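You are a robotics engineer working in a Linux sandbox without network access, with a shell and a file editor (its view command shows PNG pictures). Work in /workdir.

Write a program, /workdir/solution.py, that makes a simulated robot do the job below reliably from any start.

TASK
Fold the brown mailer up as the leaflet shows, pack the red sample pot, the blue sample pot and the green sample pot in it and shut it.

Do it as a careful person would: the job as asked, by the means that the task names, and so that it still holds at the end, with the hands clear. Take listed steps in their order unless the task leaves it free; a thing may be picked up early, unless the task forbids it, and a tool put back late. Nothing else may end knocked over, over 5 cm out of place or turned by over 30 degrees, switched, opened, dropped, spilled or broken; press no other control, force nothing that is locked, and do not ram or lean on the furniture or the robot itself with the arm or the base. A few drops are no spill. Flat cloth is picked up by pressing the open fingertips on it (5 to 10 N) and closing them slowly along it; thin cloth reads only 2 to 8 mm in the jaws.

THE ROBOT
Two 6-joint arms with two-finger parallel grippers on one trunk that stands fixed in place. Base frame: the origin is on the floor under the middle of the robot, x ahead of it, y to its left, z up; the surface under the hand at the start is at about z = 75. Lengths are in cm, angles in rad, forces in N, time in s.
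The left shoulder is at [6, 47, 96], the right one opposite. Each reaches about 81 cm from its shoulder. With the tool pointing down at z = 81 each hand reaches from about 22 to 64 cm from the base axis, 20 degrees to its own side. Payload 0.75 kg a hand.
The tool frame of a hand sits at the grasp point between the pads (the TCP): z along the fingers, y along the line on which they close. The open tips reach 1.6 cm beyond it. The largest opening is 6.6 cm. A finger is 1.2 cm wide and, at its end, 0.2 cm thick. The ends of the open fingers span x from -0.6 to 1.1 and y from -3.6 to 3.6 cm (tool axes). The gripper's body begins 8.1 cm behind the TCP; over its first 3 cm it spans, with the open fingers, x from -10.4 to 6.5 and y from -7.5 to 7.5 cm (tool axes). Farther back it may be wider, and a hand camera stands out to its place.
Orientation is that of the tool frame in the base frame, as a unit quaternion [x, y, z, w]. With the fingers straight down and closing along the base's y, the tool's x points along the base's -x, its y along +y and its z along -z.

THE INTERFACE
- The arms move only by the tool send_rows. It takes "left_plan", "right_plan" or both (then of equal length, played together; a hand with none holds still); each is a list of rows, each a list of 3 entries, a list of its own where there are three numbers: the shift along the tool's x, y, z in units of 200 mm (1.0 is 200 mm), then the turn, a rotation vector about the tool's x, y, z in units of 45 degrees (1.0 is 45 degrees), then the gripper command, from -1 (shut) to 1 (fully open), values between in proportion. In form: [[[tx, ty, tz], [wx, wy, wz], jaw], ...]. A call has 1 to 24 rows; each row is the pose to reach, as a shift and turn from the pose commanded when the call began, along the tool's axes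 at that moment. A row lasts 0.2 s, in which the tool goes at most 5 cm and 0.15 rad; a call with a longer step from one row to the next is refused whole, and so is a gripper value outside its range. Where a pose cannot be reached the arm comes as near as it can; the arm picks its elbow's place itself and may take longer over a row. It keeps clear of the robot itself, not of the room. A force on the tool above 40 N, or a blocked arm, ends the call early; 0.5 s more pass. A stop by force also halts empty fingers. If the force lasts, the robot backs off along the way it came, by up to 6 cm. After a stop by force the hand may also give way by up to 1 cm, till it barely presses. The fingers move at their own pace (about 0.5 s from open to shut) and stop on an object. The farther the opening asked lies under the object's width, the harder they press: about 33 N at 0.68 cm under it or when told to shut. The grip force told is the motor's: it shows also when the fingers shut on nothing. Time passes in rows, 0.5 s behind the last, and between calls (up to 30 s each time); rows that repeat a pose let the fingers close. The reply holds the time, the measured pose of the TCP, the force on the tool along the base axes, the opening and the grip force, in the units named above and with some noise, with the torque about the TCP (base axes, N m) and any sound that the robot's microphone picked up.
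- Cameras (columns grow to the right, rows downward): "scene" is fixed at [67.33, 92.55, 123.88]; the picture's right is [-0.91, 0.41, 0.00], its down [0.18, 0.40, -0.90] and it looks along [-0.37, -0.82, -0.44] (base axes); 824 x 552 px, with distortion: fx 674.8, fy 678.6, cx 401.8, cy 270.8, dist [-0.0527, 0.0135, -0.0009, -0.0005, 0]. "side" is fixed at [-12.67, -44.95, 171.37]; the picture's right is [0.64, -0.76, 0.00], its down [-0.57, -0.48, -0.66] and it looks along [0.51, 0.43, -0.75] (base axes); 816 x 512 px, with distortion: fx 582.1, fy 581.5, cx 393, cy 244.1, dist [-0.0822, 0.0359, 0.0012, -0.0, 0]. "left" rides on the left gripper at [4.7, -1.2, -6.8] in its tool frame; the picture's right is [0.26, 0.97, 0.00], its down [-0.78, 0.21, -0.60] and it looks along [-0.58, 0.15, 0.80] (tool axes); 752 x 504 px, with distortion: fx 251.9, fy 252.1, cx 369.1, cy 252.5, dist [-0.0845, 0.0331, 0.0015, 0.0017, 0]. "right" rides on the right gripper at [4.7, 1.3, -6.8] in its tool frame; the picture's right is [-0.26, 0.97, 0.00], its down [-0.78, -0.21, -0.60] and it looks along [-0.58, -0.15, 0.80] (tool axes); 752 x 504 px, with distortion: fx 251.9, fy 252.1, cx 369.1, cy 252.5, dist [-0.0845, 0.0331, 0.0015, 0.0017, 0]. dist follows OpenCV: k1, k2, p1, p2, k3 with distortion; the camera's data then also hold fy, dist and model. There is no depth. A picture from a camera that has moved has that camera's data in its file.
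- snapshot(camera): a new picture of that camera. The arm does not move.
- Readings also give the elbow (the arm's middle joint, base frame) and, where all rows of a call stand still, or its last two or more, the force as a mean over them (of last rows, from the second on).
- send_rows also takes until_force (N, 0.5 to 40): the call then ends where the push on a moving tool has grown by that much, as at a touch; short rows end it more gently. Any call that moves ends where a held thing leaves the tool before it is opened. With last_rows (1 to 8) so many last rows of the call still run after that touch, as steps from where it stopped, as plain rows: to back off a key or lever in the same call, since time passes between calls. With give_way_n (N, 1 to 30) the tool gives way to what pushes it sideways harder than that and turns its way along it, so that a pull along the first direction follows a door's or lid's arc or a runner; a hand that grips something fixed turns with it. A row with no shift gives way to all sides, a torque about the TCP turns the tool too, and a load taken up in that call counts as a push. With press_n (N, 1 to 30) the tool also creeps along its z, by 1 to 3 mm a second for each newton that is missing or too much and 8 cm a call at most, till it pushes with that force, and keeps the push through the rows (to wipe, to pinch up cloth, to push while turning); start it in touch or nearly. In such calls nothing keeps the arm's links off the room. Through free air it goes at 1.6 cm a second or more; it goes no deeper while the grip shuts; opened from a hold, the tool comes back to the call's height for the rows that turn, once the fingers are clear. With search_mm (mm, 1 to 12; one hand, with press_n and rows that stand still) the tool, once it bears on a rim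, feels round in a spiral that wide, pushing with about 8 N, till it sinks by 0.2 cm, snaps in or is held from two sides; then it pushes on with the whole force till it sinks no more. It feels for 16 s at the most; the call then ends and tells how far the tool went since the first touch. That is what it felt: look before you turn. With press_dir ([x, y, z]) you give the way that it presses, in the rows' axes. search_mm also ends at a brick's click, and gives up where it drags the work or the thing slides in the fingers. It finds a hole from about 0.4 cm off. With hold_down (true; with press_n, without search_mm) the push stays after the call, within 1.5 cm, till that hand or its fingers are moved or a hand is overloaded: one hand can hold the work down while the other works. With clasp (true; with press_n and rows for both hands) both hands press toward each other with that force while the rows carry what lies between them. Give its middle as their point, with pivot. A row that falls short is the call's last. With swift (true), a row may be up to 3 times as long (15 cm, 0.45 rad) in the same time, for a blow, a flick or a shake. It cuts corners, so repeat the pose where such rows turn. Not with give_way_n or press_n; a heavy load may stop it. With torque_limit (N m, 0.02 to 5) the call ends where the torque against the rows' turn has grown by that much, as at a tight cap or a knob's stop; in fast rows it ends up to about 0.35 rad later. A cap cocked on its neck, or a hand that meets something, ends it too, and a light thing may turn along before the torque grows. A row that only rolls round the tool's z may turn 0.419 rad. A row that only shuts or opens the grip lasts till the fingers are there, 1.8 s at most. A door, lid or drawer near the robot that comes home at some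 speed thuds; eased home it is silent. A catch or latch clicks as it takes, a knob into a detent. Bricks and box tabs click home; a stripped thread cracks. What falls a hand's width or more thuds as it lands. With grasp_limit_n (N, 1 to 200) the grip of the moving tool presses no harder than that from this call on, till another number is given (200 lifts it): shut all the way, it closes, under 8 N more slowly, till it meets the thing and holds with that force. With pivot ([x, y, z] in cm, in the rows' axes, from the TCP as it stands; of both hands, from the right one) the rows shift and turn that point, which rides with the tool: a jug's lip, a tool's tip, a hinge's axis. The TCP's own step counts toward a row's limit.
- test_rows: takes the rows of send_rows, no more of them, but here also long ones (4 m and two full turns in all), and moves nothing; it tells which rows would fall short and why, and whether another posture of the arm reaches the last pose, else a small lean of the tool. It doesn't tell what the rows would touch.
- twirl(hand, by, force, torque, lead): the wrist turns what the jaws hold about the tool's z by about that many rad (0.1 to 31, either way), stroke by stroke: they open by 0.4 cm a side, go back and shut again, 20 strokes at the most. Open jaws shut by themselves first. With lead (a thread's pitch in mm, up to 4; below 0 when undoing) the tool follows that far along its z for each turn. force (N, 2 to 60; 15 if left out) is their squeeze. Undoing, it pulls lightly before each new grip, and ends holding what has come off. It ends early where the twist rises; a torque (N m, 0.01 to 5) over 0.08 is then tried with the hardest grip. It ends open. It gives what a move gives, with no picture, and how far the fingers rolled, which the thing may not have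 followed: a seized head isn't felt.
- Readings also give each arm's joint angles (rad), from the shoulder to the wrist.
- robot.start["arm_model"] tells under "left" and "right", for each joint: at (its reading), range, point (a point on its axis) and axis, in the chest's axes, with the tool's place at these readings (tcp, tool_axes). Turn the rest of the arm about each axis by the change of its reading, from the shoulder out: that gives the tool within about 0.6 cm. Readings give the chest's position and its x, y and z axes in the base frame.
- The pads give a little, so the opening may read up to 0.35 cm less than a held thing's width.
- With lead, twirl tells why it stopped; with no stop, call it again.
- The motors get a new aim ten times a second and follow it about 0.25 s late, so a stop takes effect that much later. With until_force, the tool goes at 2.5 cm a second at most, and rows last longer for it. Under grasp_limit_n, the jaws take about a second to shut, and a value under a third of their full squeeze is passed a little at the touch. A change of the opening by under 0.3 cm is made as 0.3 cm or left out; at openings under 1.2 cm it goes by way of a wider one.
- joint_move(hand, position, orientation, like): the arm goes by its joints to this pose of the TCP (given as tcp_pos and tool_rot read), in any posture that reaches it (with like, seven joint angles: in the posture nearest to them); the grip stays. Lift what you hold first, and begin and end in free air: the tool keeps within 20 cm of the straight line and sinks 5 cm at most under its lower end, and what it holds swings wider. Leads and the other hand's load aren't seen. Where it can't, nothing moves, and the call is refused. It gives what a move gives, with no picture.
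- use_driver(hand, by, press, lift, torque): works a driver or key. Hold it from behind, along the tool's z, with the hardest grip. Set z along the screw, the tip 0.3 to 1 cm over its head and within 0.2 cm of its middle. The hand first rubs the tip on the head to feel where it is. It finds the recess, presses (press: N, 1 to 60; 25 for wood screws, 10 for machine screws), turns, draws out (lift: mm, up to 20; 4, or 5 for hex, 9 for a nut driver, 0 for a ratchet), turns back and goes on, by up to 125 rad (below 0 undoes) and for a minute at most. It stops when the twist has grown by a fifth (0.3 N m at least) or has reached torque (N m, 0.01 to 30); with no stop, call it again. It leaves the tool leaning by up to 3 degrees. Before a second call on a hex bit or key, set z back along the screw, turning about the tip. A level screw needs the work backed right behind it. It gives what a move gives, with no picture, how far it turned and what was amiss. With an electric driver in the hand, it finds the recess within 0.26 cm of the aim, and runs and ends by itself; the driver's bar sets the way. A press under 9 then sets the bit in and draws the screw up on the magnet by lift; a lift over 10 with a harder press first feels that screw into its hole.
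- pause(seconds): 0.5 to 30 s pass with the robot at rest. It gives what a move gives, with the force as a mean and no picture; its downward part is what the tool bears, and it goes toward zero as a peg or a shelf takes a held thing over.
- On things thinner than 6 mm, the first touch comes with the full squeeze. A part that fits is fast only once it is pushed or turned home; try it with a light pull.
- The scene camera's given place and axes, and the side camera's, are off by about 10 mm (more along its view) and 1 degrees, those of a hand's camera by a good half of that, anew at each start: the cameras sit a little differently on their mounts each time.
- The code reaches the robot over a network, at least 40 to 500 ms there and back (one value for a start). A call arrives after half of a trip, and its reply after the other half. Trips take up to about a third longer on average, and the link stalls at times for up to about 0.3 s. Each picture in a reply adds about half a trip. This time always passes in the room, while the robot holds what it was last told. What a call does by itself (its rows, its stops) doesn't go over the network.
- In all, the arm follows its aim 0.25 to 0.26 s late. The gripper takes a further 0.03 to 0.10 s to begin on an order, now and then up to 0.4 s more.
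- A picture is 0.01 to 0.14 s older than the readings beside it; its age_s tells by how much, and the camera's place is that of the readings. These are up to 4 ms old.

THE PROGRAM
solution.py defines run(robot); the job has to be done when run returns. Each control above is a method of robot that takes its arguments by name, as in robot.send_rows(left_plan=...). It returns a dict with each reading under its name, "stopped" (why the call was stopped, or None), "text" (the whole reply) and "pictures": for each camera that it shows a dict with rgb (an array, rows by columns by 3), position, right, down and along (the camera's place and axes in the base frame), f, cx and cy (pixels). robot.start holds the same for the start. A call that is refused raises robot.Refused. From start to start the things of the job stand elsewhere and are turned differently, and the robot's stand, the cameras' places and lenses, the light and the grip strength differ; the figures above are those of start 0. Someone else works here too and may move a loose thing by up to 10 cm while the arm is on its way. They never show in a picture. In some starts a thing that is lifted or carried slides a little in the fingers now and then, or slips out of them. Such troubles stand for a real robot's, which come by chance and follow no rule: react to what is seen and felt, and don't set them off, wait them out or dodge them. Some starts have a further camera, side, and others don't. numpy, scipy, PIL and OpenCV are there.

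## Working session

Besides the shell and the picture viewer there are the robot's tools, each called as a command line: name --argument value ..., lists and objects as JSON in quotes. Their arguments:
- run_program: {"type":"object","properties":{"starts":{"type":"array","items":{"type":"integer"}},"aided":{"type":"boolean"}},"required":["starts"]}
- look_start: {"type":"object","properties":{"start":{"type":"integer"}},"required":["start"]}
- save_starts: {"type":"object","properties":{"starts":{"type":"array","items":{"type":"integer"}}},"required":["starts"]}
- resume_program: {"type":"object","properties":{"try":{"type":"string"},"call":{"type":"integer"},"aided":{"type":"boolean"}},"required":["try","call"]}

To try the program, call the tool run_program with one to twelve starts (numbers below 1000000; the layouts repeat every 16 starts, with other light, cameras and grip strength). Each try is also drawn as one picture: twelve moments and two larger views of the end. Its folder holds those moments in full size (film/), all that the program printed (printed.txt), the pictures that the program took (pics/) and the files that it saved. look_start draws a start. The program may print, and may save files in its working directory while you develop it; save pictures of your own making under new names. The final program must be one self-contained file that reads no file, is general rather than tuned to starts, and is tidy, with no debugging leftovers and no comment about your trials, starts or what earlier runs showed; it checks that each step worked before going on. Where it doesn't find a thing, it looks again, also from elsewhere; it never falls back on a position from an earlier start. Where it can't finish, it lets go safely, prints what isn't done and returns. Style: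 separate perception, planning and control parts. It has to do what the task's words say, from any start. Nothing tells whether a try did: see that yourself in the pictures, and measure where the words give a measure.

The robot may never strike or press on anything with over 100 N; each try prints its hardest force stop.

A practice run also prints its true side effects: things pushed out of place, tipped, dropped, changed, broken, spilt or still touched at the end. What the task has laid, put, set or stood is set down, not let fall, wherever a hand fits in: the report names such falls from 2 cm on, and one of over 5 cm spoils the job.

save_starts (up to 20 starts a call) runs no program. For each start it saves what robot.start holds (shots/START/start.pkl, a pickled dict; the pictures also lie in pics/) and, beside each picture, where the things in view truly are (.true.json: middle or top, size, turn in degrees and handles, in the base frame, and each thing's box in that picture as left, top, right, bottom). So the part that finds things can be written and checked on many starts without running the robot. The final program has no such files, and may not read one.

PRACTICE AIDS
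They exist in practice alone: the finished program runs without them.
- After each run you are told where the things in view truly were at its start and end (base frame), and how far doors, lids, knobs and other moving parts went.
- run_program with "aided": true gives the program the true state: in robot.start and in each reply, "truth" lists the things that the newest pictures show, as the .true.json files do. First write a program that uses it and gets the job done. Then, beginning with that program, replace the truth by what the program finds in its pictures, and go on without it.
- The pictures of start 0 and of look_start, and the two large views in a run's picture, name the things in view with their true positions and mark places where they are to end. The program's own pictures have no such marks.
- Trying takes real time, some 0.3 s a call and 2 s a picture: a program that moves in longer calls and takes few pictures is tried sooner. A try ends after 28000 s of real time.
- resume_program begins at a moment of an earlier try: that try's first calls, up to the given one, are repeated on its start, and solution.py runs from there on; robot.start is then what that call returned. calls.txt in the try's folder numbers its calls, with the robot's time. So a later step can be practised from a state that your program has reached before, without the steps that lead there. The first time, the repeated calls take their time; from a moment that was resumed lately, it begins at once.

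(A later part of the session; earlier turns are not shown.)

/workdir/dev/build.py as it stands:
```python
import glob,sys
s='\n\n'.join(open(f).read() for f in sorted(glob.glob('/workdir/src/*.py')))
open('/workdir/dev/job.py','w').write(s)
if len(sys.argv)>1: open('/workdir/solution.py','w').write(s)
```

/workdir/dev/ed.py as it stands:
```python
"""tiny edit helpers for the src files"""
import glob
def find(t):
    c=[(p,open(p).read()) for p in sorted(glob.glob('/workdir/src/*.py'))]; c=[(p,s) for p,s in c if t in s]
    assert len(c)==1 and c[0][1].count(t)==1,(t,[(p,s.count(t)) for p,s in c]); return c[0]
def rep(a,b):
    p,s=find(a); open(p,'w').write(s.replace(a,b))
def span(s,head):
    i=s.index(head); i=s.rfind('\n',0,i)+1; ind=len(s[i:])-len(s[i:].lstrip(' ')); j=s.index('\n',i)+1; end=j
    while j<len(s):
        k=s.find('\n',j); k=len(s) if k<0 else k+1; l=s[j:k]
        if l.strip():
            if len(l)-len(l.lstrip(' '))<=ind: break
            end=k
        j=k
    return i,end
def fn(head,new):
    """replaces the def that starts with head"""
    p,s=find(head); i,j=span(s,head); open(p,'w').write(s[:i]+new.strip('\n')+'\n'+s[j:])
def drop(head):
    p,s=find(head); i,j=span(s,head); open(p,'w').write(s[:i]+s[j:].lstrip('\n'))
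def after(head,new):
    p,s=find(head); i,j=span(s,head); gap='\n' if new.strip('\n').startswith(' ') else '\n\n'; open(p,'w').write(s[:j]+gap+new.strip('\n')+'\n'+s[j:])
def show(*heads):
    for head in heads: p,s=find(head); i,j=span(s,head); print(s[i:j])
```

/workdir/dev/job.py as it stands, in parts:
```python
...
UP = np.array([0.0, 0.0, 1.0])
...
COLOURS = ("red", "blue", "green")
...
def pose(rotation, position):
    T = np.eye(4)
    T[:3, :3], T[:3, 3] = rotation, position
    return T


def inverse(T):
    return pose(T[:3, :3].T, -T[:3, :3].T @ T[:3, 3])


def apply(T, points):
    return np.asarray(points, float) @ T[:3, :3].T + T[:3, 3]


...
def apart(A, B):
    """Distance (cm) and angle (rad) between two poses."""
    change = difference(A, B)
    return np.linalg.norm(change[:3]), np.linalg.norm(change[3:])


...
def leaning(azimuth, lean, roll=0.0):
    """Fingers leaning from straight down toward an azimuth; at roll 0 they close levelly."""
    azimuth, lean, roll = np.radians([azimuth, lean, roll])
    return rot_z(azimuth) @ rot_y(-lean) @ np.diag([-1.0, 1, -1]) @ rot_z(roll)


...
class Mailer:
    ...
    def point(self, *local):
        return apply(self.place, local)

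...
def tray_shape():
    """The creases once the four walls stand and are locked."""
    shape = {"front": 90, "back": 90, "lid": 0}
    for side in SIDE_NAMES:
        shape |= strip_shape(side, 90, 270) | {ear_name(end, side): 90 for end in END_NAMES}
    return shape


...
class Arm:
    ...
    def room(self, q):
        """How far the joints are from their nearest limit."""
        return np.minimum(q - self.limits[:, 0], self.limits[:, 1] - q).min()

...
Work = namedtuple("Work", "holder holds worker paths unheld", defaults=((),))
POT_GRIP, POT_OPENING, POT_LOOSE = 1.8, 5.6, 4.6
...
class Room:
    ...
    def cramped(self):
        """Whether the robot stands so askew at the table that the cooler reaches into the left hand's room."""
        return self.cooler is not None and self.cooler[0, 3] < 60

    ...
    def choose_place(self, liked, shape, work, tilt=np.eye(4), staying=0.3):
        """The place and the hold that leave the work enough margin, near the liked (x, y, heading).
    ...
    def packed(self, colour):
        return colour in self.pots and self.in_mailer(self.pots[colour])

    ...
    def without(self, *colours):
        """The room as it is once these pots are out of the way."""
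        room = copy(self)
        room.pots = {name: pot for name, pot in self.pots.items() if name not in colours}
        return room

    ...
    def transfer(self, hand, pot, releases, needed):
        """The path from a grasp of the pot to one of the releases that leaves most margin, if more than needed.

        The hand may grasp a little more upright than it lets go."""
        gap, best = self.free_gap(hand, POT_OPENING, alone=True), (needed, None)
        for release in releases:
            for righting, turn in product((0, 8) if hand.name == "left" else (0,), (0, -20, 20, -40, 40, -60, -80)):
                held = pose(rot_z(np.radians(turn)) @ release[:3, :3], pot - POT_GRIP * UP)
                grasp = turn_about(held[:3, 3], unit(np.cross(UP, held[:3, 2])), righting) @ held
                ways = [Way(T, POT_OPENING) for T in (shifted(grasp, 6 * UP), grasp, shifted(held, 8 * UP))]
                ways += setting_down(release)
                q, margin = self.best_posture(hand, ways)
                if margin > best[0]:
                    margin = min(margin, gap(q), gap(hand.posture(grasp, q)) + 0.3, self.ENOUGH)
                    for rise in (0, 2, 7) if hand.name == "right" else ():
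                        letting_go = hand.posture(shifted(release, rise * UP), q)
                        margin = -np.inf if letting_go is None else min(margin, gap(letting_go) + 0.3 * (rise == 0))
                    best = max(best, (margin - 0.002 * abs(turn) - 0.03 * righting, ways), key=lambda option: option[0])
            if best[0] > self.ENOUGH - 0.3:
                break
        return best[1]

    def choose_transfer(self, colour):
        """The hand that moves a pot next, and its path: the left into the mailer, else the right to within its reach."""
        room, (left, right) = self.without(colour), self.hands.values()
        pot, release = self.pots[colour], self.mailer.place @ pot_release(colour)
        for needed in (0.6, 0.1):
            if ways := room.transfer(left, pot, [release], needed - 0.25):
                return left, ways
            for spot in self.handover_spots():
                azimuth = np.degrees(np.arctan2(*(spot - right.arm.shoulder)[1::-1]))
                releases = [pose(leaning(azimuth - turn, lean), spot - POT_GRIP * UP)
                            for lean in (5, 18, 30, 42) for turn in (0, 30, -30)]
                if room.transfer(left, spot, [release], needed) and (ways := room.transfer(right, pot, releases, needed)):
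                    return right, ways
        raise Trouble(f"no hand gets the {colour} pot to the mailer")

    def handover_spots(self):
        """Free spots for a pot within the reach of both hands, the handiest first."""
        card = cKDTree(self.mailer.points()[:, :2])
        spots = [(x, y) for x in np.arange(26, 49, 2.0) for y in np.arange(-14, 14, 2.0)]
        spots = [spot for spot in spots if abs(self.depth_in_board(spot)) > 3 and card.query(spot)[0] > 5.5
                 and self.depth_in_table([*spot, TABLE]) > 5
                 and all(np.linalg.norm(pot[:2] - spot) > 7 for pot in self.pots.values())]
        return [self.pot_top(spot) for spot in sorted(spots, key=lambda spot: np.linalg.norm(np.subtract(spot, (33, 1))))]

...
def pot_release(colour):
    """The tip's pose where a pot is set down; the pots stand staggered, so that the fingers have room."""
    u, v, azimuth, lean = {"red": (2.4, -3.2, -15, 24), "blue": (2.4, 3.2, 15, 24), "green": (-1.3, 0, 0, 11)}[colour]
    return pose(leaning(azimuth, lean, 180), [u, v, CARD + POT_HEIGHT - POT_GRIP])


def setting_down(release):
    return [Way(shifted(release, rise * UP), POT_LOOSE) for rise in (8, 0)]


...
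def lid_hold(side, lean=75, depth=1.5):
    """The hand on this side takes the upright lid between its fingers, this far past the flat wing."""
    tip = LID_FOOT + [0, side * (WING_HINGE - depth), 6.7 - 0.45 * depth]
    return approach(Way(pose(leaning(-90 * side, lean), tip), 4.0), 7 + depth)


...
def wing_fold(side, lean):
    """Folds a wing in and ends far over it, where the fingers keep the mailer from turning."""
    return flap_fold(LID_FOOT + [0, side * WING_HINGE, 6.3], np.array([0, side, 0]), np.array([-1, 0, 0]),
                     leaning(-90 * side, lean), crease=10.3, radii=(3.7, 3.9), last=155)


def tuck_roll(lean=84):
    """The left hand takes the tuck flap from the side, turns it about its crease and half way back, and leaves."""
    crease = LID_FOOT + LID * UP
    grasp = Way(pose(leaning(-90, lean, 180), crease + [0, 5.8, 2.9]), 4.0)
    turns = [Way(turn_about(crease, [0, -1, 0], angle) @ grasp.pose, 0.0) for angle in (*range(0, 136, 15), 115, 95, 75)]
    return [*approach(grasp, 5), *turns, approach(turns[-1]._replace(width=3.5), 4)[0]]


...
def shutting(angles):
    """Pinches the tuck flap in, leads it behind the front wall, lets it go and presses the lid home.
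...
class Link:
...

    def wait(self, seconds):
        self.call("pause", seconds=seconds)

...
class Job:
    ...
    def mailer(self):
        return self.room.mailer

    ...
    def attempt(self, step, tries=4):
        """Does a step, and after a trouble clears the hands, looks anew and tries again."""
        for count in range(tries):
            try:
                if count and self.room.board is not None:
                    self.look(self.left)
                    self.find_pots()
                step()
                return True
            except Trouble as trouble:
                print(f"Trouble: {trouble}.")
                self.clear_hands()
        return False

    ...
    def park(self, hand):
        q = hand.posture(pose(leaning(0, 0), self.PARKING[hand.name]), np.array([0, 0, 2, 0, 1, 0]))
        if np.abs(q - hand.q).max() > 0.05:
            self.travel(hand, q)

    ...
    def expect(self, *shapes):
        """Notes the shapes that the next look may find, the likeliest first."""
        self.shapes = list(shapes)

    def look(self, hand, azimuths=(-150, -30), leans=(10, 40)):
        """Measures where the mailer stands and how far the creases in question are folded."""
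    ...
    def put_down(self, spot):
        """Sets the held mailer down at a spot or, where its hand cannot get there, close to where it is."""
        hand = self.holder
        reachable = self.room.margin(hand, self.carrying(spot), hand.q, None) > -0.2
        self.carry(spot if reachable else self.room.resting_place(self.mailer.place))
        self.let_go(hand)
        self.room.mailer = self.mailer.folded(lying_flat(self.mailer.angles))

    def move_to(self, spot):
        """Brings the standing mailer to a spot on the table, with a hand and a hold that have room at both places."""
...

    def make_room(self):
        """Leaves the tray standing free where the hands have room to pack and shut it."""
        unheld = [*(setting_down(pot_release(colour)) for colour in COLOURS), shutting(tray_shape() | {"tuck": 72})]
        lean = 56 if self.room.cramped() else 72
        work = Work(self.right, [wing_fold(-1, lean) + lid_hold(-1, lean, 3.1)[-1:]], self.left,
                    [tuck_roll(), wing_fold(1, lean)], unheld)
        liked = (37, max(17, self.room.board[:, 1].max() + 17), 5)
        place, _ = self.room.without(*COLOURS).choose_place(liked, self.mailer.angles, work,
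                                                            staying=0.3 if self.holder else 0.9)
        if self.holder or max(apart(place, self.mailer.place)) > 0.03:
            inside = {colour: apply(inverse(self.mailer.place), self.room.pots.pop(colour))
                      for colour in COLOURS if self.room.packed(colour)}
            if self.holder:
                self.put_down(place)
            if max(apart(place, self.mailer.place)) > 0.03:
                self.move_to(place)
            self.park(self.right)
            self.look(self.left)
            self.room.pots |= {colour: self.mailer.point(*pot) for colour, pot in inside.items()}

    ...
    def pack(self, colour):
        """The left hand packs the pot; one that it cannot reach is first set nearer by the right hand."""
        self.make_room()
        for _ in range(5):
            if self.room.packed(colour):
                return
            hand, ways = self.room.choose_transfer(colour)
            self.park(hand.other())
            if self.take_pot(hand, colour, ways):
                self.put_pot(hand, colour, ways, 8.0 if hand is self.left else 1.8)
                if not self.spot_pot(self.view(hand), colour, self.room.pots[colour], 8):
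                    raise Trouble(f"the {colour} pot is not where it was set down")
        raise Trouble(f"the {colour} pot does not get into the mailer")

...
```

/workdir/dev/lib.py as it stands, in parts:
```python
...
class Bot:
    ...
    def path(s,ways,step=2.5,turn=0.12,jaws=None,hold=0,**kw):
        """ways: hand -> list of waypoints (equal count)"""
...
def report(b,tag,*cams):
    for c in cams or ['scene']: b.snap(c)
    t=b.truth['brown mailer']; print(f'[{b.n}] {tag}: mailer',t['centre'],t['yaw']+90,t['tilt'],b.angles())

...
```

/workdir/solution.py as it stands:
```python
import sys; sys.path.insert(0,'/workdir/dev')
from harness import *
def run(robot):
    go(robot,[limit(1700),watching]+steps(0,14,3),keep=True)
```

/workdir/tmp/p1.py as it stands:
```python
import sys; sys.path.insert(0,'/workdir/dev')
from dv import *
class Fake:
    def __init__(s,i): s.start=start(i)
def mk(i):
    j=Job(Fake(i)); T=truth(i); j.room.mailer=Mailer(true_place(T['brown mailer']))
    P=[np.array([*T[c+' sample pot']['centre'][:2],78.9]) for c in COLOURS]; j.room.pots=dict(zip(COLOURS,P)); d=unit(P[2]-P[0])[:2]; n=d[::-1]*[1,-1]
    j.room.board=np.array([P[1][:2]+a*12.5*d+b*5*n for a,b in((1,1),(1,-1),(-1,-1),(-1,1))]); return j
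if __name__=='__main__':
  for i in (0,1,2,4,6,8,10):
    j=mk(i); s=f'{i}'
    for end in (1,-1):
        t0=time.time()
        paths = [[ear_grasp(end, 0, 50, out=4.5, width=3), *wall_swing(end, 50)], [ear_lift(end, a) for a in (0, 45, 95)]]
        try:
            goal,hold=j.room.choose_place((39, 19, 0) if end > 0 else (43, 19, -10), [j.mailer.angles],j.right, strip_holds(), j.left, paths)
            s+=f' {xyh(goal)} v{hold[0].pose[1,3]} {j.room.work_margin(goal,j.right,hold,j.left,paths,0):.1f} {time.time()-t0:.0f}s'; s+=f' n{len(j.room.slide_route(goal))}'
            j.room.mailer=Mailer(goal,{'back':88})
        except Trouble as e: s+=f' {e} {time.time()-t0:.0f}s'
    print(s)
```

```bash
cd /workdir && cat > tmp/e1.py <<'E'
import sys; sys.path.insert(0,'/workdir/dev')
from ed import *
rep('product((0, 8) if hand.name == "left" else (0,),','product((0, 8, -8) if hand.name == "left" else (0,),')
rep('- 0.03 * righting, ways)','- 0.03 * abs(righting), ways)')
rep('The hand may grasp a little more upright than it lets go.','The left hand may lean a little otherwise as it grasps than as it lets go.')
rep('np.arange(26, 49, 2.0) for y in np.arange(-14, 14, 2.0)]','np.arange(26, 49, 1.25) for y in np.arange(-14, 14, 1.25)]')
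rep('''                releases = [pose(leaning(azimuth - turn, lean), spot - POT_GRIP * UP)
                            for lean in (5, 18, 30, 42) for turn in (0, 30, -30)]''','''                releases = [pose(leaning(azimuth - turn, lean, roll), spot - POT_GRIP * UP)
                            for roll in (0, 180) for lean in (5, 18, 30, 42) for turn in (0, 30, -30)]''')
E
python3 tmp/e1.py && python3 dev/build.py && export OMP_NUM_THREADS=1 OPENBLAS_NUM_THREADS=1 && ( (PL=1 python3 dev/dry.py 1 4 | grep -v slide > tmp/d0.txt; PL=1 python3 dev/dry.py 2 1 8 | grep "put\|t="  >> tmp/d0.txt) & (PL=1 COOLER=45.4,52.3,44 python3 dev/dry.py 2 4 | grep -v slide > tmp/d1.txt;  PL=1 python3 dev/dry.py 2 3 5 | grep "put\|t="  >> tmp/d1.txt); wait ); cat tmp/d0.txt tmp/d1.txt | cut -c1-220
```

```text
   place tip_up<fold_ear [36.  17.4  0. ] [-5.9  0.8  3.5]
   place lower_side<lock_side [34.  15.1 10. ] [-5.9  4.   3.5]
   place tip_up<fold_ear [37.  10.8  0. ] [-5.9  0.8  3.5]
   place lower_side<lock_side [36.8  9.8  0.2] [-5.9 -3.   3.5]
   place make_room<pack [37.1  9.6  0.2] [ 5.9 -5.2 11.8]
   put red right [ 44.7 -11.2  77.1] 18.0 [37.2 -5.2 76.6]
   put red left [37.2 -5.3 76.6] 24.0 [39.6  6.7 76.9]
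   place make_room<pack [37.2  9.9 -0.1] [ 5.9 -5.2 11.8]
   place make_room<pack [36.7  9.3 -0.3] [ 5.9 -5.2 11.8]
   place make_room<pack [36.5  9.5  0.8] [ 5.9 -5.2 11.8]
4 t=1004 cpu=131 ddddddt  
  s11 no hand gets the blue pot to the mailer pack at [37. 10. -0.] 
  s11 no hand gets the blue pot to the mailer pack at [37.  9. -0.] 
  s11 no hand gets the blue pot to the mailer pack at [37. 10.  1.] 
  GAVE UP
   put red right [ 36.7 -25.7  77.1] 5.0 [33.5  1.  76.6]
   put red left [33.5  1.  76.6] 16.0 [40.  13.4 76.9]
   put blue right [ 35.  -18.4  77.1] 5.0 [33.5  1.  76.6]
   put blue left [33.5  1.  76.6] 16.0 [39.5 19.8 76.9]
   put green right [ 33.2 -11.1  77.1] 5.0 [33.5  1.  76.6]
   put green left [33.5  1.  76.6] 11.0 [36.1 16.3 76.9]
1 t=1314 cpu=36 dtH 
   put red left [28.3  0.1 77.1] 16.0 [38.7 18.7 76.9]
   put blue left [35.7 -0.6 77.1] 24.0 [39.6 25.  76.9]
   put green left [43.2 -1.3 77.1] 11.0 [35.5 22.4 76.9]
8 t=1242 cpu=34 dddtG 
   place tip_up<fold_ear [36.  17.4  0. ] [-5.9  0.8  3.5]
   place lower_side<lock_side [34.  15.1 10. ] [-5.9  4.   3.5]
   place lower_side<lock_side [34.  15.  10.8] [-5.9  4.   3.5]
   place tip_up<fold_ear [36. 10.  0.] [-5.9  0.8  3.5]
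   place lower_side<lock_side [35.4  9.9  1.1] [-5.9 -3.   3.5]
   place lower_side<lock_side [35.4 10.3  2.6] [-5.9 -3.   3.5]
   place make_room<pack [35.1  9.9  1.6] [ 5.9 -5.2 11.8]
   place make_room<pack [35.1 10.2  3.1] [ 5.9 -5.2 11.8]
   place make_room<pack [35.3 10.2  1.9] [ 5.9 -5.2 11.8]
4 t=1066 cpu=125 ddddddtGG  
  s10 no hand gets the red pot to the mailer pack at [35. 10.  2.] 
  s10 no hand gets the red pot to the mailer pack at [35. 10.  3.] 
  s10 no hand gets the red pot to the mailer pack at [35. 10.  2.] 
  GAVE UP
   put red right [ 27.2 -13.   77.1] 5.0 [33.5  1.  76.6]
   put red left [33.5  1.  76.6] 16.0 [39.4 13.6 76.9]
   put blue left [ 34.6 -12.2  77.1] 24.0 [38.8 20.  76.9]
   put green right [ 42.1 -11.4  77.1] 5.0 [33.5  1.  76.6]
   put green left [33.5  1.  76.6] 11.0 [35.4 16.5 76.9]
3 t=1183 cpu=19 dt 
   put red right [ 28.1 -14.1  77.1] 5.0 [33.5 -0.2 76.6]
   put red left [33.5 -0.2 76.6] 16.0 [39.5 13.3 76.9]
   put blue right [ 35.6 -14.1  77.1] 5.0 [33.5 -0.2 76.6]
   put blue left [33.5 -0.2 76.6] 16.0 [38.8 19.7 76.9]
   put green right [ 43.1 -14.2  77.1] 5.0 [33.5 -0.2 76.6]
   put green left [33.5 -0.2 76.6] 11.0 [35.4 16.1 76.9]
5 t=1456 cpu=39 dtHHH  
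```

```bash
cd /workdir && cat > tmp/e1.py <<'E'
import sys; sys.path.insert(0,'/workdir/dev')
from ed import *
fn('def make_room','''
    def tray_work(self, packing):
        """Where the tray is liked to stand, and the work to be done there.

        One place serves for packing and shutting, unless the room is cramped."""
        pots, lean = [setting_down(pot_release(colour)) for colour in COLOURS], 56 if self.room.cramped() else 72
        if packing and self.room.cramped():
            return (36, 17, 0), Work(self.left, pots[:1], self.left, [], pots)
        return ((37, max(17, self.room.board[:, 1].max() + 17), 5),
                Work(self.right, [wing_fold(-1, lean) + lid_hold(-1, lean, 3.1)[-1:]], self.left,
                     [tuck_roll(), wing_fold(1, lean)], [*pots, shutting(tray_shape() | {"tuck": 72})]))

    def make_room(self, packing):
        """Leaves the tray standing free where the hands have room to pack or to shut it."""
        liked, work = self.tray_work(packing)
        place, _ = self.room.without(*COLOURS).choose_place(liked, self.mailer.angles, work,
                                                            staying=0.1 if packing and self.room.cramped() and self.holder
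                                                            else 0.3 if self.holder else 0.9)
        if self.holder or max(apart(place, self.mailer.place)) > 0.03:
            inside = {colour: apply(inverse(self.mailer.place), self.room.pots.pop(colour))
                      for colour in COLOURS if self.room.packed(colour)}
            if self.holder:
                self.put_down(place)
            if max(apart(place, self.mailer.place)) > 0.03:
                self.move_to(place)
            self.park(self.right)
            self.look(self.left)
            self.room.pots |= {colour: self.mailer.point(*pot) for colour, pot in inside.items()}
''')
rep('''        self.make_room()
        for _ in range(5):''','''        self.make_room(packing=True)
        for _ in range(5):''')
rep('''        self.make_room()
        self.expect({"lid": 0})''','''        self.make_room(packing=False)
        self.expect({"lid": 0})''')
rep('''staying=0.1 if packing and self.room.cramped() and self.holder
                                                            else 0.3 if self.holder else 0.9)''','staying=0.3 if self.holder else 0.9)')
rep('''            return (36, 17, 0), Work(self.left, pots[:1], self.left, [], pots)''','''            return (36, 19, 0), Work(self.left, pots[:1], self.left, [], pots)''')
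E
python3 tmp/e1.py && python3 dev/build.py && export OMP_NUM_THREADS=1 OPENBLAS_NUM_THREADS=1 && ( (PL=1 python3 dev/dry.py 1 4 | grep -v slide > tmp/d0.txt) & (PL=1 COOLER=45.4,52.3,44 python3 dev/dry.py 2 4 | grep -v slide > tmp/d1.txt); wait ); cat tmp/d0.txt tmp/d1.txt | cut -c1-220
```

```text
   place tip_up<fold_ear [36.  17.4  0. ] [-5.9  0.8  3.5]
   place lower_side<lock_side [34.  15.1 10. ] [-5.9  4.   3.5]
   place tip_up<fold_ear [37.  10.8  0. ] [-5.9  0.8  3.5]
   place lower_side<lock_side [36.8  9.8  0.2] [-5.9 -3.   3.5]
   place make_room<pack [36. 19.  0.] [ 2.4 -3.2  1.9]
   put red right [ 44.7 -11.2  77.1] 5.0 [33.5  1.  76.6]
   put red left [33.5  1.  76.6] 16.0 [38.5 16.1 76.9]
   place make_room<pack [36.1 19.3 -0.3] [ 2.4 -3.2  1.9]
   put blue right [50.  -5.8 77.1] 18.0 [33.5  1.  76.6]
   put blue left [33.5  1.  76.6] 24.0 [38.5 22.5 76.9]
   place make_room<pack [36.1 19.3 -0.3] [ 2.4 -3.2  1.9]
   put green right [55.2 -0.5 77.1] 42.0 [33.5  1.  76.6]
   put green left [33.5  1.  76.6] 11.0 [34.8 19.3 76.9]
   place make_room<fold_flaps [36.  13.9  8.5] [ 5.9 -5.2 11.8]
4 t=1330 cpu=96 ddddddt 
   place tip_up<fold_ear [36.  17.4  0. ] [-5.9  0.8  3.5]
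   place lower_side<lock_side [34.  15.1 10. ] [-5.9  4.   3.5]
   place lower_side<lock_side [34.  15.  10.8] [-5.9  4.   3.5]
   place tip_up<fold_ear [36. 10.  0.] [-5.9  0.8  3.5]
   place lower_side<lock_side [35.4  9.9  1.1] [-5.9 -3.   3.5]
   place lower_side<lock_side [35.4 10.3  2.6] [-5.9 -3.   3.5]
   place make_room<pack [36. 19.  0.] [ 2.4 -3.2  1.9]
   put red right [ 44.7 -11.2  77.1] 5.0 [33.5  1.  76.6]
   put red left [33.5  1.  76.6] 16.0 [38.3 16.  76.9]
   place make_room<pack [35.9 19.2  0.4] [ 2.4 -3.2  1.9]
   put blue right [50.  -5.8 77.1] 18.0 [33.5  1.  76.6]
   put blue left [33.5  1.  76.6] 24.0 [38.3 22.4 76.9]
   place make_room<pack [35.9 19.2  0.4] [ 2.4 -3.2  1.9]
   put green right [55.2 -0.5 77.1] 42.0 [33.5  1.  76.6]
   put green left [33.5  1.  76.6] 11.0 [34.6 19.2 76.9]
   place make_room<fold_flaps [36.  13.9 12. ] [ 5.9 -5.2 11.8]
4 t=1432 cpu=96 ddddddtGG 
```

```bash
cd /workdir && cat > tmp/e1.py <<'E'
import sys; sys.path.insert(0,'/workdir/dev')
from ed import *
rep('''            except Trouble as trouble:
                print(f"Trouble: {trouble}.")
''','''            except (Trouble, ValueError) as trouble:
                self.link.report(f"Trouble: {trouble}.")
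''')
rep('''    def wait(self, seconds):''','''    def report(self, message):
        print(f"[{self.reply['time_s']:.0f} s] {message}")

    def wait(self, seconds):''')
fn('def run(robot)','''
def run(robot):
    job = Job(robot)
    steps = job.steps()
    for index, (name, step) in enumerate(steps):
        if not job.attempt(step):
            job.link.report("Not done: " + "; ".join(name for name, _ in steps[index:]) + ".")
            return
        job.link.report(f"Done: {name}.")
''')
E
python3 tmp/e1.py && cp solution.py dev/stub.py && python3 dev/build.py x && python3 -m pyflakes solution.py; head -40 solution.py; wc solution.py; cp solution.py dev/sol_078.py
```

```text
"""Folds the brown mailer, packs the three sample pots in it and shuts it.

Lengths are in cm, forces in N, and angles in degrees (joint angles in rad).
The parts are: geometry, models, perception, planning, control and the job itself.
"""
import re
from collections import defaultdict, namedtuple
from contextlib import suppress
from copy import copy
from functools import partial
from itertools import product

import cv2
import numpy as np
from scipy.optimize import least_squares
from scipy.sparse.csgraph import dijkstra
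from scipy.spatial import cKDTree
from scipy.spatial.distance import cdist
from scipy.spatial.transform import Rotation

TABLE = 75.0
UP = np.array([0.0, 0.0, 1.0])
HANDS = ("left", "right")
COLOURS = ("red", "blue", "green")


class Trouble(Exception):
    """A step did not go as planned."""


# ======================================================================================
# Geometry
# ======================================================================================

def unit(v):
    return np.asarray(v, float) / np.linalg.norm(v)


def cos_sin(degrees):
    return np.cos(np.radians(degrees)), np.sin(np.radians(degrees))
  2529  14936 126482 solution.py
python3.13: No module named pyflakes
```

run_program --starts '[128,129,130,131,132,133,134,136,137,138,140,142]'

```text
start 128: the program ran to its end; ended at 1308 s after 705 calls; force stops 0; side effects: none; picture: runs/078_start128/film.png
truly, at the start (base frame, cm): brown mailer middle [29.0, 29.6, 75.1], turned -120.0 degrees; red sample pot middle [24.1, -0.9, 77.2], turned -91.0 degrees; brown mailer inside top [29.3, 29.4, 75.3], turned -120.0 degrees; blue sample pot middle [31.6, -1.0, 77.2], turned -91.0 degrees; green sample pot middle [39.1, -1.2, 77.2], turned -91.0 degrees; sample board middle [31.6, -1.0, 75.2], turned -91.0 degrees; brown mailer right lid wing middle [39.3, 11.4, 75.1], turned to 0.0 degrees (shut 90.0, open 0.0); brown mailer right back ear middle [30.9, 15.0, 75.1], turned to 0.0 degrees (shut 90.0, open 0.0); brown mailer right inner wall middle [19.3, 12.7, 75.1], turned to 0.0 degrees (shut 90.0, open 0.0); brown mailer right wall top middle [21.0, 15.7, 75.1], turned to 0.0 degrees (shut 90.0, open 0.0); brown mailer lid middle [44.5,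 20.6, 75.1], turned to -0.0 degrees (shut 90.0, open 0.0); brown mailer right outer wall middle [22.7, 18.7, 75.1], turned to -0.0 degrees (shut 90.0, open 0.0); old toothbrush middle [43.0, -21.0, 75.8], turned -86.0 degrees; brown mailer tuck flap middle [51.9, 16.4, 75.1], turned to -0.0 degrees (shut 90.0, open 0.0); brown mailer back wall middle [36.8, 25.0, 75.1], turned to -0.0 degrees (shut 90.0, open 0.0); brown mailer left outer wall middle [35.2, 40.4, 75.1], turned to -0.0 degrees (shut 90.0, open 0.0)
truly, at the end (base frame, cm): brown mailer middle [37.4, 23.3, 75.1], turned -99.0 degrees; red sample pot middle [39.6, 19.6, 77.0], turned -151.0 degrees; brown mailer inside top [37.8, 23.3, 75.3], turned -99.0 degrees; blue sample pot middle [28.7, -1.2, 77.3], turned -115.0 degrees; green sample pot middle [39.1, -1.2, 77.2], turned -91.0 degrees; spray bottle trigger middle [43.1, -35.7, 97.5], turned to -0.0 degrees (shut 0.0, open 20.0); brown mailer left lid wing middle [44.8, 32.9, 87.3], turned to -0.9 degrees (shut 90.0, open 0.0); brown mailer left wall top middle [38.7, 32.2, 81.5], turned to 80.3 degrees (shut 90.0, open 0.0); brown mailer left front ear middle [35.5, 32.7, 78.2], turned to 89.5 degrees (shut 90.0, open 0.0); brown mailer left outer wall middle [38.8, 32.6, 78.3], turned to 89.6 degrees (shut 90.0, open 0.0); brown mailer left inner wall middle [38.7, 31.9, 78.5], turned to 99.0 degrees (shut 90.0, open 0.0); brown mailer tuck flap middle [43.2, 22.4, 95.7], turned to 0.0 degrees (shut 90.0, open 0.0); brown mailer left back ear middle [42.0, 31.7, 78.2], turned to 89.5 degrees (shut 90.0, open 0.0); brown mailer lid middle [43.2, 22.4, 87.2], turned to -0.0 degrees (shut 90.0, open 0.0); old toothbrush middle [43.0, -21.0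, 75.8], turned -86.0 degrees; spray bottle middle [46.5, -37.0, 88.5], turned -20.0 degrees
truly, parts that move: brown mailer right lid wing turns from 90 (shut) to 0 (open) degrees: 0 at the start, 0 to 0.1 on the way, 0 at the end; brown mailer right back ear turns from 90 (shut) to 0 (open) degrees: 0 at the start, -36 to 160.3 on the way, 89.5 at the end; brown mailer right inner wall turns from 90 (shut) to 0 (open) degrees: 0 at the start, -0.2 to 102.7 on the way, 98.2 at the end; brown mailer right wall top turns from 90 (shut) to 0 (open) degrees: 0 at the start, -0.9 to 98 on the way, 81.1 at the end; brown mailer lid turns from 90 (shut) to 0 (open) degrees: -0 at the start, -10.9 to 0.8 on the way, -0 at the end; brown mailer right outer wall turns from 90 (shut) to 0 (open) degrees: -0 at the start, -14.1 to 91 on the way, 89.6 at the end; brown mailer tuck flap turns from 90 (shut) to 0 (open) degrees: -0 at the start, -0 to -0 on the way, 0 at the end; brown mailer back wall turns from 90 (shut) to 0 (open) degrees: -0 at the start, -0.1 to 104.7 on the way, 90 at the end
[74 s] Done: find the mailer.
[84 s] Done: find the pots.
[281 s] Done: raise the back wall.
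[446 s] Done: raise the front wall.
[595 s] Done: fold the right back ear in.
[640 s] Done: fold the right front ear in.
[778 s] Done: fold and lock the right wall.
[868 s] Done: fold the left back ear in.
[915 s] Done: fold the left front ear in.
[1053 s] Done: fold and lock the left wall.
[1186 s] Done: pack the red pot.
[1191 s] Trouble: the blue pot is not where it was.
[1230 s] Trouble: the pots are not all in sight.
[1267 s] Trouble: the pots are not all in sight.
[1304 s] Trouble: the pots are not all in sight.
[1308 s] Not done: pack the blue pot; pack the green pot; fold the tuck flap and the wings; shut the lid.

start 129: the program ran to its end; ended at 1987 s after 915 calls; force stops 0; side effects: none; picture: runs/078_start129/film.png
truly, at the start (base frame, cm): brown mailer middle [33.2, 17.3, 75.1], turned -108.0 degrees; red sample pot middle [36.7, -25.7, 77.2], turned 13.0 degrees; brown mailer inside top [33.5, 17.2, 75.3], turned -108.0 degrees; blue sample pot middle [35.0, -18.4, 77.2], turned 13.0 degrees; green sample pot middle [33.2, -11.1, 77.2], turned 13.0 degrees; brown mailer right outer wall middle [29.2, 5.4, 75.1], turned to -0.0 degrees (shut 90.0, open 0.0); brown mailer right back ear middle [38.0, 3.5, 75.1], turned to 0.0 degrees (shut 90.0, open 0.0); brown mailer back wall middle [41.8, 14.4, 75.1], turned to -0.0 degrees (shut 90.0, open 0.0); brown mailer right wall top middle [28.1, 2.1, 75.1], turned to 0.0 degrees (shut 90.0, open 0.0); brown mailer right front ear middle [21.0, 9.1, 75.1], turned to -0.0 degrees (shut 90.0, open 0.0); brown mailer front wall middle [24.6, 20.1, 75.1], turned to 0.0 degrees (shut 90.0, open 0.0); brown mailer right inner wall middle [27.1, -1.1, 75.1], turned to 0.0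 degrees (shut 90.0, open 0.0); brown mailer right lid wing middle [46.9, 1.6, 75.1], turned to 0.0 degrees (shut 90.0, open 0.0); sample board middle [35.0, -18.4, 75.2], turned 13.0 degrees; brown mailer lid middle [50.2, 11.7, 75.1], turned to -0.0 degrees (shut 90.0, open 0.0); brown mailer left outer wall middle [37.1, 29.2, 75.1], turned to -0.0 degrees (shut 90.0, open 0.0)
truly, at the end (base frame, cm): brown mailer middle [43.5, 15.9, 75.1], turned -81.0 degrees; red sample pot middle [46.1, 12.6, 77.0], turned 15.0 degrees; brown mailer inside top [43.9, 16.0, 75.3], turned -81.0 degrees; blue sample pot middle [45.1, 19.4, 77.0], turned 16.0 degrees; green sample pot middle [41.4, 15.5, 77.0], turned 17.0 degrees; sample board middle [35.0, -18.4, 75.2], turned 13.0 degrees; brown mailer left wall top middle [42.1, 24.8, 81.5], turned to 80.6 degrees (shut 90.0, open 0.0); brown mailer left lid wing middle [42.0, 23.5, 82.8], turned to 102.8 degrees (shut 90.0, open 0.0); spray bottle trigger middle [48.1, -45.7, 97.5], turned to -0.0 degrees (shut 0.0, open 20.0); brown mailer left front ear middle [38.9, 24.3, 78.1], turned to 89.5 degrees (shut 90.0, open 0.0); brown mailer left outer wall middle [42.1, 25.2, 78.3], turned to 89.6 degrees (shut 90.0, open 0.0); brown mailer left inner wall middle [42.2, 24.5, 78.5], turned to 98.6 degrees (shut 90.0, open 0.0); old toothbrush middle [48.0, -31.0, 75.8], turned -86.0 degrees; brown mailer tuck flap middle [37.2, 15.0, 86.9], turned to 54.4 degrees (shut 90.0, open 0.0); brown mailer left back ear middle [45.3, 25.3, 78.1], turned to 89.5 degrees (shut 90.0, open 0.0); brown mailer lid middle [44.5, 16.1, 84.7], turned to 54.8 degrees (shut 90.0, open 0.0)
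truly, parts that move: brown mailer right outer wall turns from 90 (shut) to 0 (open) degrees: -0 at the start, -18.2 to 90.6 on the way, 89.6 at the end; brown mailer right back ear turns from 90 (shut) to 0 (open) degrees: 0 at the start, -30.7 to 161.4 on the way, 89.5 at the end; brown mailer back wall turns from 90 (shut) to 0 (open) degrees: -0 at the start, -0.1 to 148.6 on the way, 91 at the end; brown mailer right wall top turns from 90 (shut) to 0 (open) degrees: 0 at the start, -0.7 to 91.7 on the way, 80.4 at the end; brown mailer right front ear turns from 90 (shut) to 0 (open) degrees: -0 at the start, -27.8 to 163.7 on the way, 89.5 at the end; brown mailer front wall turns from 90 (shut) to 0 (open) degrees: 0 at the start, 0 to 148.3 on the way, 90.8 at the end; brown mailer right inner wall turns from 90 (shut) to 0 (open) degrees: 0 at the start, -0.2 to 108.3 on the way, 98.8 at the end; brown mailer right lid wing turns from 90 (shut) to 0 (open) degrees: 0 at the start, 0 to 172 on the way, 102.9 at the end
[84 s] Done: find the mailer.
[92 s] Done: find the pots.
[288 s] Done: raise the back wall.
[473 s] Done: raise the front wall.
[631 s] Done: fold the right back ear in.
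[697 s] Done: fold the right front ear in.
[881 s] Done: fold and lock the right wall.
[984 s] Done: fold the left back ear in.
[1042 s] Done: fold the left front ear in.
[1220 s] Done: fold and lock the left wall.
[1335 s] Done: pack the red pot.
[1432 s] Done: pack the blue pot.
[1516 s] Done: pack the green pot.
[1707 s] Done: fold the tuck flap and the wings.
[1787 s] Trouble: the lid does not stay shut.
[1862 s] Trouble: the lid does not stay shut.
[1934 s] Trouble: the lid does not stay shut.
[1981 s] Trouble: the pots are not all in sight.
[1986 s] Not done: shut the lid.

start 130: the program ran to its end; ended at 1349 s after 767 calls; force stops 0; side effects: none; picture: runs/078_start130/film.png
truly, at the start (base frame, cm): brown mailer middle [34.0, 26.7, 75.1], turned -91.0 degrees; red sample pot middle [35.1, -16.3, 77.2], turned -5.0 degrees; brown mailer inside top [34.4, 26.7, 75.3], turned -91.0 degrees; blue sample pot middle [35.7, -8.8, 77.2], turned -5.0 degrees; green sample pot middle [36.3, -1.3, 77.2], turned -5.0 degrees; sample board middle [35.7, -8.8, 75.2], turned -5.0 degrees; brown mailer right inner wall middle [33.8, 7.3, 75.1], turned to 0.0 degrees (shut 90.0, open 0.0); brown mailer right outer wall middle [33.8, 14.2, 75.1], turned to -0.0 degrees (shut 90.0, open 0.0); brown mailer back wall middle [43.1, 26.6, 75.1], turned to -0.0 degrees (shut 90.0, open 0.0); brown mailer right back ear middle [42.8, 14.9, 75.1], turned to 0.0 degrees (shut 90.0, open 0.0); brown mailer front wall middle [25.0, 26.8, 75.1], turned to 0.0 degrees (shut 90.0, open 0.0); brown mailer right wall top middle [33.8, 10.7, 75.1], turned to 0.0 degrees (shut 90.0, open 0.0); brown mailer right front ear middle [24.9, 15.2, 75.1],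 turned to -0.0 degrees (shut 90.0, open 0.0); brown mailer left outer wall middle [34.2, 39.2, 75.1], turned to -0.0 degrees (shut 90.0, open 0.0); brown mailer lid middle [52.0, 26.4, 75.1], turned to -0.0 degrees (shut 90.0, open 0.0); old toothbrush middle [48.0, -21.0, 75.8], turned -86.0 degrees
truly, at the end (base frame, cm): brown mailer middle [37.7, 19.8, 75.1], turned -89.0 degrees; red sample pot middle [40.3, 16.6, 77.0], turned 39.0 degrees; brown mailer inside top [38.1, 19.8, 75.3], turned -89.0 degrees; blue sample pot middle [40.2, 23.7, 77.0], turned 57.0 degrees; green sample pot middle [36.3, 20.1, 77.0], turned 18.0 degrees; spray bottle trigger middle [48.0, -35.8, 97.5], turned to -0.0 degrees (shut 0.0, open 20.0); brown mailer left wall top middle [37.7, 28.8, 81.5], turned to 80.8 degrees (shut 90.0, open 0.0); brown mailer left front ear middle [34.4, 28.8, 78.2], turned to 89.5 degrees (shut 90.0, open 0.0); brown mailer left outer wall middle [37.7, 29.2, 78.3], turned to 89.6 degrees (shut 90.0, open 0.0); brown mailer left inner wall middle [37.7, 28.5, 78.5], turned to 98.5 degrees (shut 90.0, open 0.0); brown mailer left lid wing middle [37.7, 27.5, 78.9], turned to 103.1 degrees (shut 90.0, open 0.0); sample board middle [35.7, -8.8, 75.2], turned -5.0 degrees; brown mailer left back ear middle [40.9, 28.9, 78.1], turned to 89.5 degrees (shut 90.0, open 0.0); brown mailer lid middle [37.8, 19.8, 81.2], turned to 91.2 degrees (shut 90.0, open 0.0); brown mailer front wall middle [31.8, 19.8, 78.3], turned to 89.2 degrees (shut 90.0, open 0.0); brown mailer tuck flap middle [32.1, 19.8, 78.2], turned to 88.4 degrees (shut 90.0, open 0.0)
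truly, parts that move: brown mailer right inner wall turns from 90 (shut) to 0 (open) degrees: 0 at the start, -0.1 to 107.1 on the way, 98.1 at the end; brown mailer right outer wall turns from 90 (shut) to 0 (open) degrees: -0 at the start, -13.6 to 91 on the way, 89.6 at the end; brown mailer back wall turns from 90 (shut) to 0 (open) degrees: -0 at the start, -0.2 to 103 on the way, 91.1 at the end; brown mailer right back ear turns from 90 (shut) to 0 (open) degrees: 0 at the start, -33.5 to 160.2 on the way, 89.5 at the end; brown mailer front wall turns from 90 (shut) to 0 (open) degrees: 0 at the start, -0.2 to 149.1 on the way, 89.2 at the end; brown mailer right wall top turns from 90 (shut) to 0 (open) degrees: 0 at the start, -0.9 to 98.6 on the way, 81.1 at the end; brown mailer right front ear turns from 90 (shut) to 0 (open) degrees: -0 at the start, -31.6 to 160.6 on the way, 89.5 at the end; brown mailer left outer wall turns from 90 (shut) to 0 (open) degrees: -0 at the start, -0 to 90.5 on the way, 89.6 at the end
[66 s] Done: find the mailer.
[71 s] Done: find the pots.
[212 s] Done: raise the back wall.
[380 s] Done: raise the front wall.
[513 s] Done: fold the right back ear in.
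[557 s] Done: fold the right front ear in.
[704 s] Done: fold and lock the right wall.
[786 s] Done: fold the left back ear in.
[838 s] Done: fold the left front ear in.
[970 s] Done: fold and lock the left wall.
[1053 s] Done: pack the red pot.
[1089 s] Done: pack the blue pot.
[1120 s] Done: pack the green pot.
[1279 s] Done: fold the tuck flap and the wings.
[1348 s] Done: shut the lid.

start 131: the program ran to its end; ended at 1577 s after 752 calls; force stops 0; side effects: none; picture: runs/078_start131/film.png
truly, at the start (base frame, cm): brown mailer middle [41.7, 22.1, 75.1], turned -90.0 degrees; red sample pot middle [27.2, -13.0, 77.2], turned -84.0 degrees; brown mailer inside top [42.1, 22.1, 75.3], turned -90.0 degrees; blue sample pot middle [34.6, -12.2, 77.2], turned -84.0 degrees; green sample pot middle [42.1, -11.4, 77.2], turned -84.0 degrees; brown mailer left outer wall middle [41.6, 34.6, 75.1], turned to -0.0 degrees (shut 90.0, open 0.0); brown mailer back wall middle [50.7, 22.1, 75.1], turned to -0.0 degrees (shut 90.0, open 0.0); brown mailer left back ear middle [50.5, 33.7, 75.1], turned to 0.0 degrees (shut 90.0, open 0.0); brown mailer left wall top middle [41.6, 38.1, 75.1], turned to 0.0 degrees (shut 90.0, open 0.0); brown mailer front wall middle [32.7, 22.1, 75.1], turned to 0.0 degrees (shut 90.0, open 0.0); brown mailer left front ear middle [32.7, 33.7, 75.1], turned to -0.0 degrees (shut 90.0, open 0.0); brown mailer left inner wall middle [41.6, 41.5, 75.1], turned to 0.0 degrees (shut 90.0, open 0.0); brown mailer lid middle [59.6, 22.2, 75.1], turned to -0.0 degrees (shut 90.0, open 0.0); brown mailer left lid wing middle [59.6, 32.7, 75.1], turned to 0.0 degrees (shut 90.0, open 0.0); brown mailer right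 outer wall middle [41.7, 9.6, 75.1], turned to -0.0 degrees (shut 90.0, open 0.0); brown mailer right back ear middle [50.6, 10.5, 75.1], turned to 0.0 degrees (shut 90.0, open 0.0)
truly, at the end (base frame, cm): brown mailer middle [36.6, 15.5, 75.1], turned -86.0 degrees; red sample pot middle [39.4, 12.3, 77.0], turned -122.0 degrees; brown mailer inside top [36.9, 15.5, 75.3], turned -86.0 degrees; blue sample pot middle [39.1, 18.7, 77.0], turned -80.0 degrees; green sample pot middle [35.3, 15.6, 77.0], turned -82.0 degrees; sample board middle [34.6, -12.2, 75.2], turned -84.0 degrees; brown mailer left wall top middle [35.9, 24.5, 81.5], turned to 80.6 degrees (shut 90.0, open 0.0); brown mailer left front ear middle [32.6, 24.3, 78.2], turned to 89.5 degrees (shut 90.0, open 0.0); brown mailer left outer wall middle [35.9, 24.8, 78.3], turned to 89.6 degrees (shut 90.0, open 0.0); brown mailer left inner wall middle [35.9, 24.1, 78.5], turned to 98.6 degrees (shut 90.0, open 0.0); brown mailer left lid wing middle [36.1, 23.2, 78.9], turned to 103.1 degrees (shut 90.0, open 0.0); brown mailer left back ear middle [39.1, 24.7, 78.1], turned to 89.5 degrees (shut 90.0, open 0.0); spray bottle trigger middle [48.1, -45.7, 97.5], turned to -0.0 degrees (shut 0.0, open 20.0); old toothbrush middle [48.0, -31.0, 75.8], turned -86.0 degrees; brown mailer right wall top middle [37.2, 6.5, 81.5], turned to 81.1 degrees (shut 90.0, open 0.0); brown mailer right front ear middle [33.9, 6.3, 78.2], turned to 89.5 degrees (shut 90.0, open 0.0)
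truly, parts that move: brown mailer left outer wall turns from 90 (shut) to 0 (open) degrees: -0 at the start, -0.1 to 90.5 on the way, 89.6 at the end; brown mailer back wall turns from 90 (shut) to 0 (open) degrees: -0 at the start, -0.1 to 94.7 on the way, 91.2 at the end; brown mailer left back ear turns from 90 (shut) to 0 (open) degrees: 0 at the start, -30.3 to 158.1 on the way, 89.5 at the end; brown mailer left wall top turns from 90 (shut) to 0 (open) degrees: 0 at the start, 0 to 98.5 on the way, 80.6 at the end; brown mailer front wall turns from 90 (shut) to 0 (open) degrees: 0 at the start, -0.1 to 94.8 on the way, 89.2 at the end; brown mailer left front ear turns from 90 (shut) to 0 (open) degrees: -0 at the start, -29.3 to 158.5 on the way, 89.5 at the end; brown mailer left inner wall turns from 90 (shut) to 0 (open) degrees: 0 at the start, -0.6 to 110.7 on the way, 98.6 at the end; brown mailer lid turns from 90 (shut) to 0 (open) degrees: -0 at the start, -0.5 to 91.2 on the way, 91.1 at the end
[84 s] Done: find the mailer.
[91 s] Done: find the pots.
[276 s] Done: raise the back wall.
[456 s] Done: raise the front wall.
[536 s] Done: fold the right back ear in.
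[590 s] Done: fold the right front ear in.
[745 s] Done: fold and lock the right wall.
[841 s] Done: fold the left back ear in.
[902 s] Done: fold the left front ear in.
[1053 s] Done: fold and lock the left wall.
[1147 s] Done: pack the red pot.
[1228 s] Done: pack the blue pot.
[1315 s] Done: pack the green pot.
[1497 s] Done: fold the tuck flap and the wings.
[1576 s] Done: shut the lid.

start 132: the program ran to its end; ended at 2005 s after 984 calls; force stops 0; side effects: none; picture: runs/078_start132/film.png
truly, at the start (base frame, cm): brown mailer middle [30.0, 18.4, 75.1], turned -25.0 degrees; red sample pot middle [44.7, -11.2, 77.2], turned -45.0 degrees; brown mailer inside top [30.1, 18.7, 75.3], turned -25.0 degrees; blue sample pot middle [50.0, -5.8, 77.2], turned -45.0 degrees; green sample pot middle [55.2, -0.5, 77.2], turned -45.0 degrees; brown mailer right front ear middle [36.7, 5.4, 75.1], turned to -0.0 degrees (shut 90.0, open 0.0); sample board middle [50.0, -5.8, 75.2], turned -45.0 degrees; brown mailer back wall middle [33.8, 26.6, 75.1], turned to -0.0 degrees (shut 90.0, open 0.0); brown mailer right back ear middle [44.3, 21.5, 75.1], turned to 0.0 degrees (shut 90.0, open 0.0); brown mailer right outer wall middle [41.3, 13.0, 75.1], turned to -0.0 degrees (shut 90.0, open 0.0); brown mailer front wall middle [26.1, 10.2, 75.1], turned to 0.0 degrees (shut 90.0, open 0.0); blue cold water paddle middle [49.6, 49.3, 95.0], turned to -0.0 degrees (shut 0.0, open 20.0); brown mailer right wall top middle [44.4, 11.6, 75.1], turned to 0.0 degrees (shut 90.0, open 0.0); brown mailer lid middle [37.6, 34.6, 75.1], turned to -0.0 degrees (shut 90.0, open 0.0); brown mailer right lid wing middle [47.2, 30.2, 75.1], turned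 to 0.0 degrees (shut 90.0, open 0.0); brown mailer right inner wall middle [47.5, 10.1, 75.1], turned to 0.0 degrees (shut 90.0, open 0.0)
truly, at the end (base frame, cm): brown mailer middle [40.7, 15.4, 75.1], turned -79.0 degrees; red sample pot middle [43.5, 12.4, 77.0], turned -15.0 degrees; brown mailer inside top [41.1, 15.5, 75.3], turned -79.0 degrees; blue sample pot middle [42.5, 19.3, 77.0], turned 45.0 degrees; green sample pot middle [38.6, 15.3, 77.0], turned -33.0 degrees; red hot water paddle middle [42.6, 56.9, 95.0], turned to -0.0 degrees (shut 0.0, open 20.0); blue cold water paddle middle [49.6, 49.3, 95.0], turned to -0.0 degrees (shut 0.0, open 20.0); brown mailer left wall top middle [39.0, 24.2, 81.5], turned to 80.8 degrees (shut 90.0, open 0.0); brown mailer left lid wing middle [39.0, 22.9, 82.9], turned to 102.9 degrees (shut 90.0, open 0.0); drip tray grille middle [48.1, 55.4, 77.8], turned -47.0 degrees; brown mailer left front ear middle [35.9, 23.6, 78.1], turned to 89.5 degrees (shut 90.0, open 0.0); brown mailer left outer wall middle [39.0, 24.6, 78.3], turned to 89.6 degrees (shut 90.0, open 0.0); drip tray middle [48.1, 55.4, 76.8], turned -47.0 degrees; brown mailer left inner wall middle [39.1, 23.9, 78.5], turned to 98.4 degrees (shut 90.0, open 0.0); brown mailer left back ear middle [42.2, 24.8, 78.1], turned to 89.5 degrees (shut 90.0, open 0.0); brown mailer tuck flap middle [34.6, 14.2, 86.7], turned to 60.4 degrees (shut 90.0, open 0.0)
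truly, parts that move: brown mailer right front ear turns from 90 (shut) to 0 (open) degrees: -0 at the start, -40.2 to 162.7 on the way, 89.5 at the end; brown mailer back wall turns from 90 (shut) to 0 (open) degrees: -0 at the start, -0.2 to 149.4 on the way, 91 at the end; brown mailer right back ear turns from 90 (shut) to 0 (open) degrees: 0 at the start, -34.2 to 167.7 on the way, 89.6 at the end; brown mailer right outer wall turns from 90 (shut) to 0 (open) degrees: -0 at the start, -10.3 to 90.7 on the way, 89.6 at the end; brown mailer front wall turns from 90 (shut) to 0 (open) degrees: 0 at the start, -0.1 to 151.2 on the way, 90.7 at the end; blue cold water paddle turns from 0 (shut) to 20 (open) degrees: -0 at the start, -0 to -0 on the way, -0 at the end; brown mailer right wall top turns from 90 (shut) to 0 (open) degrees: 0 at the start, -1.2 to 98.3 on the way, 81.6 at the end; brown mailer lid turns from 90 (shut) to 0 (open) degrees: -0 at the start, -0.6 to 87 on the way, 54.5 at the end
[83 s] Done: find the mailer.
[90 s] Done: find the pots.
[419 s] Done: raise the back wall.
[617 s] Done: raise the front wall.
[706 s] Done: fold the right back ear in.
[759 s] Done: fold the right front ear in.
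[983 s] Done: fold and lock the right wall.
[1080 s] Done: fold the left back ear in.
[1132 s] Done: fold the left front ear in.
[1280 s] Done: fold and lock the left wall.
[1366 s] Done: pack the red pot.
[1458 s] Done: pack the blue pot.
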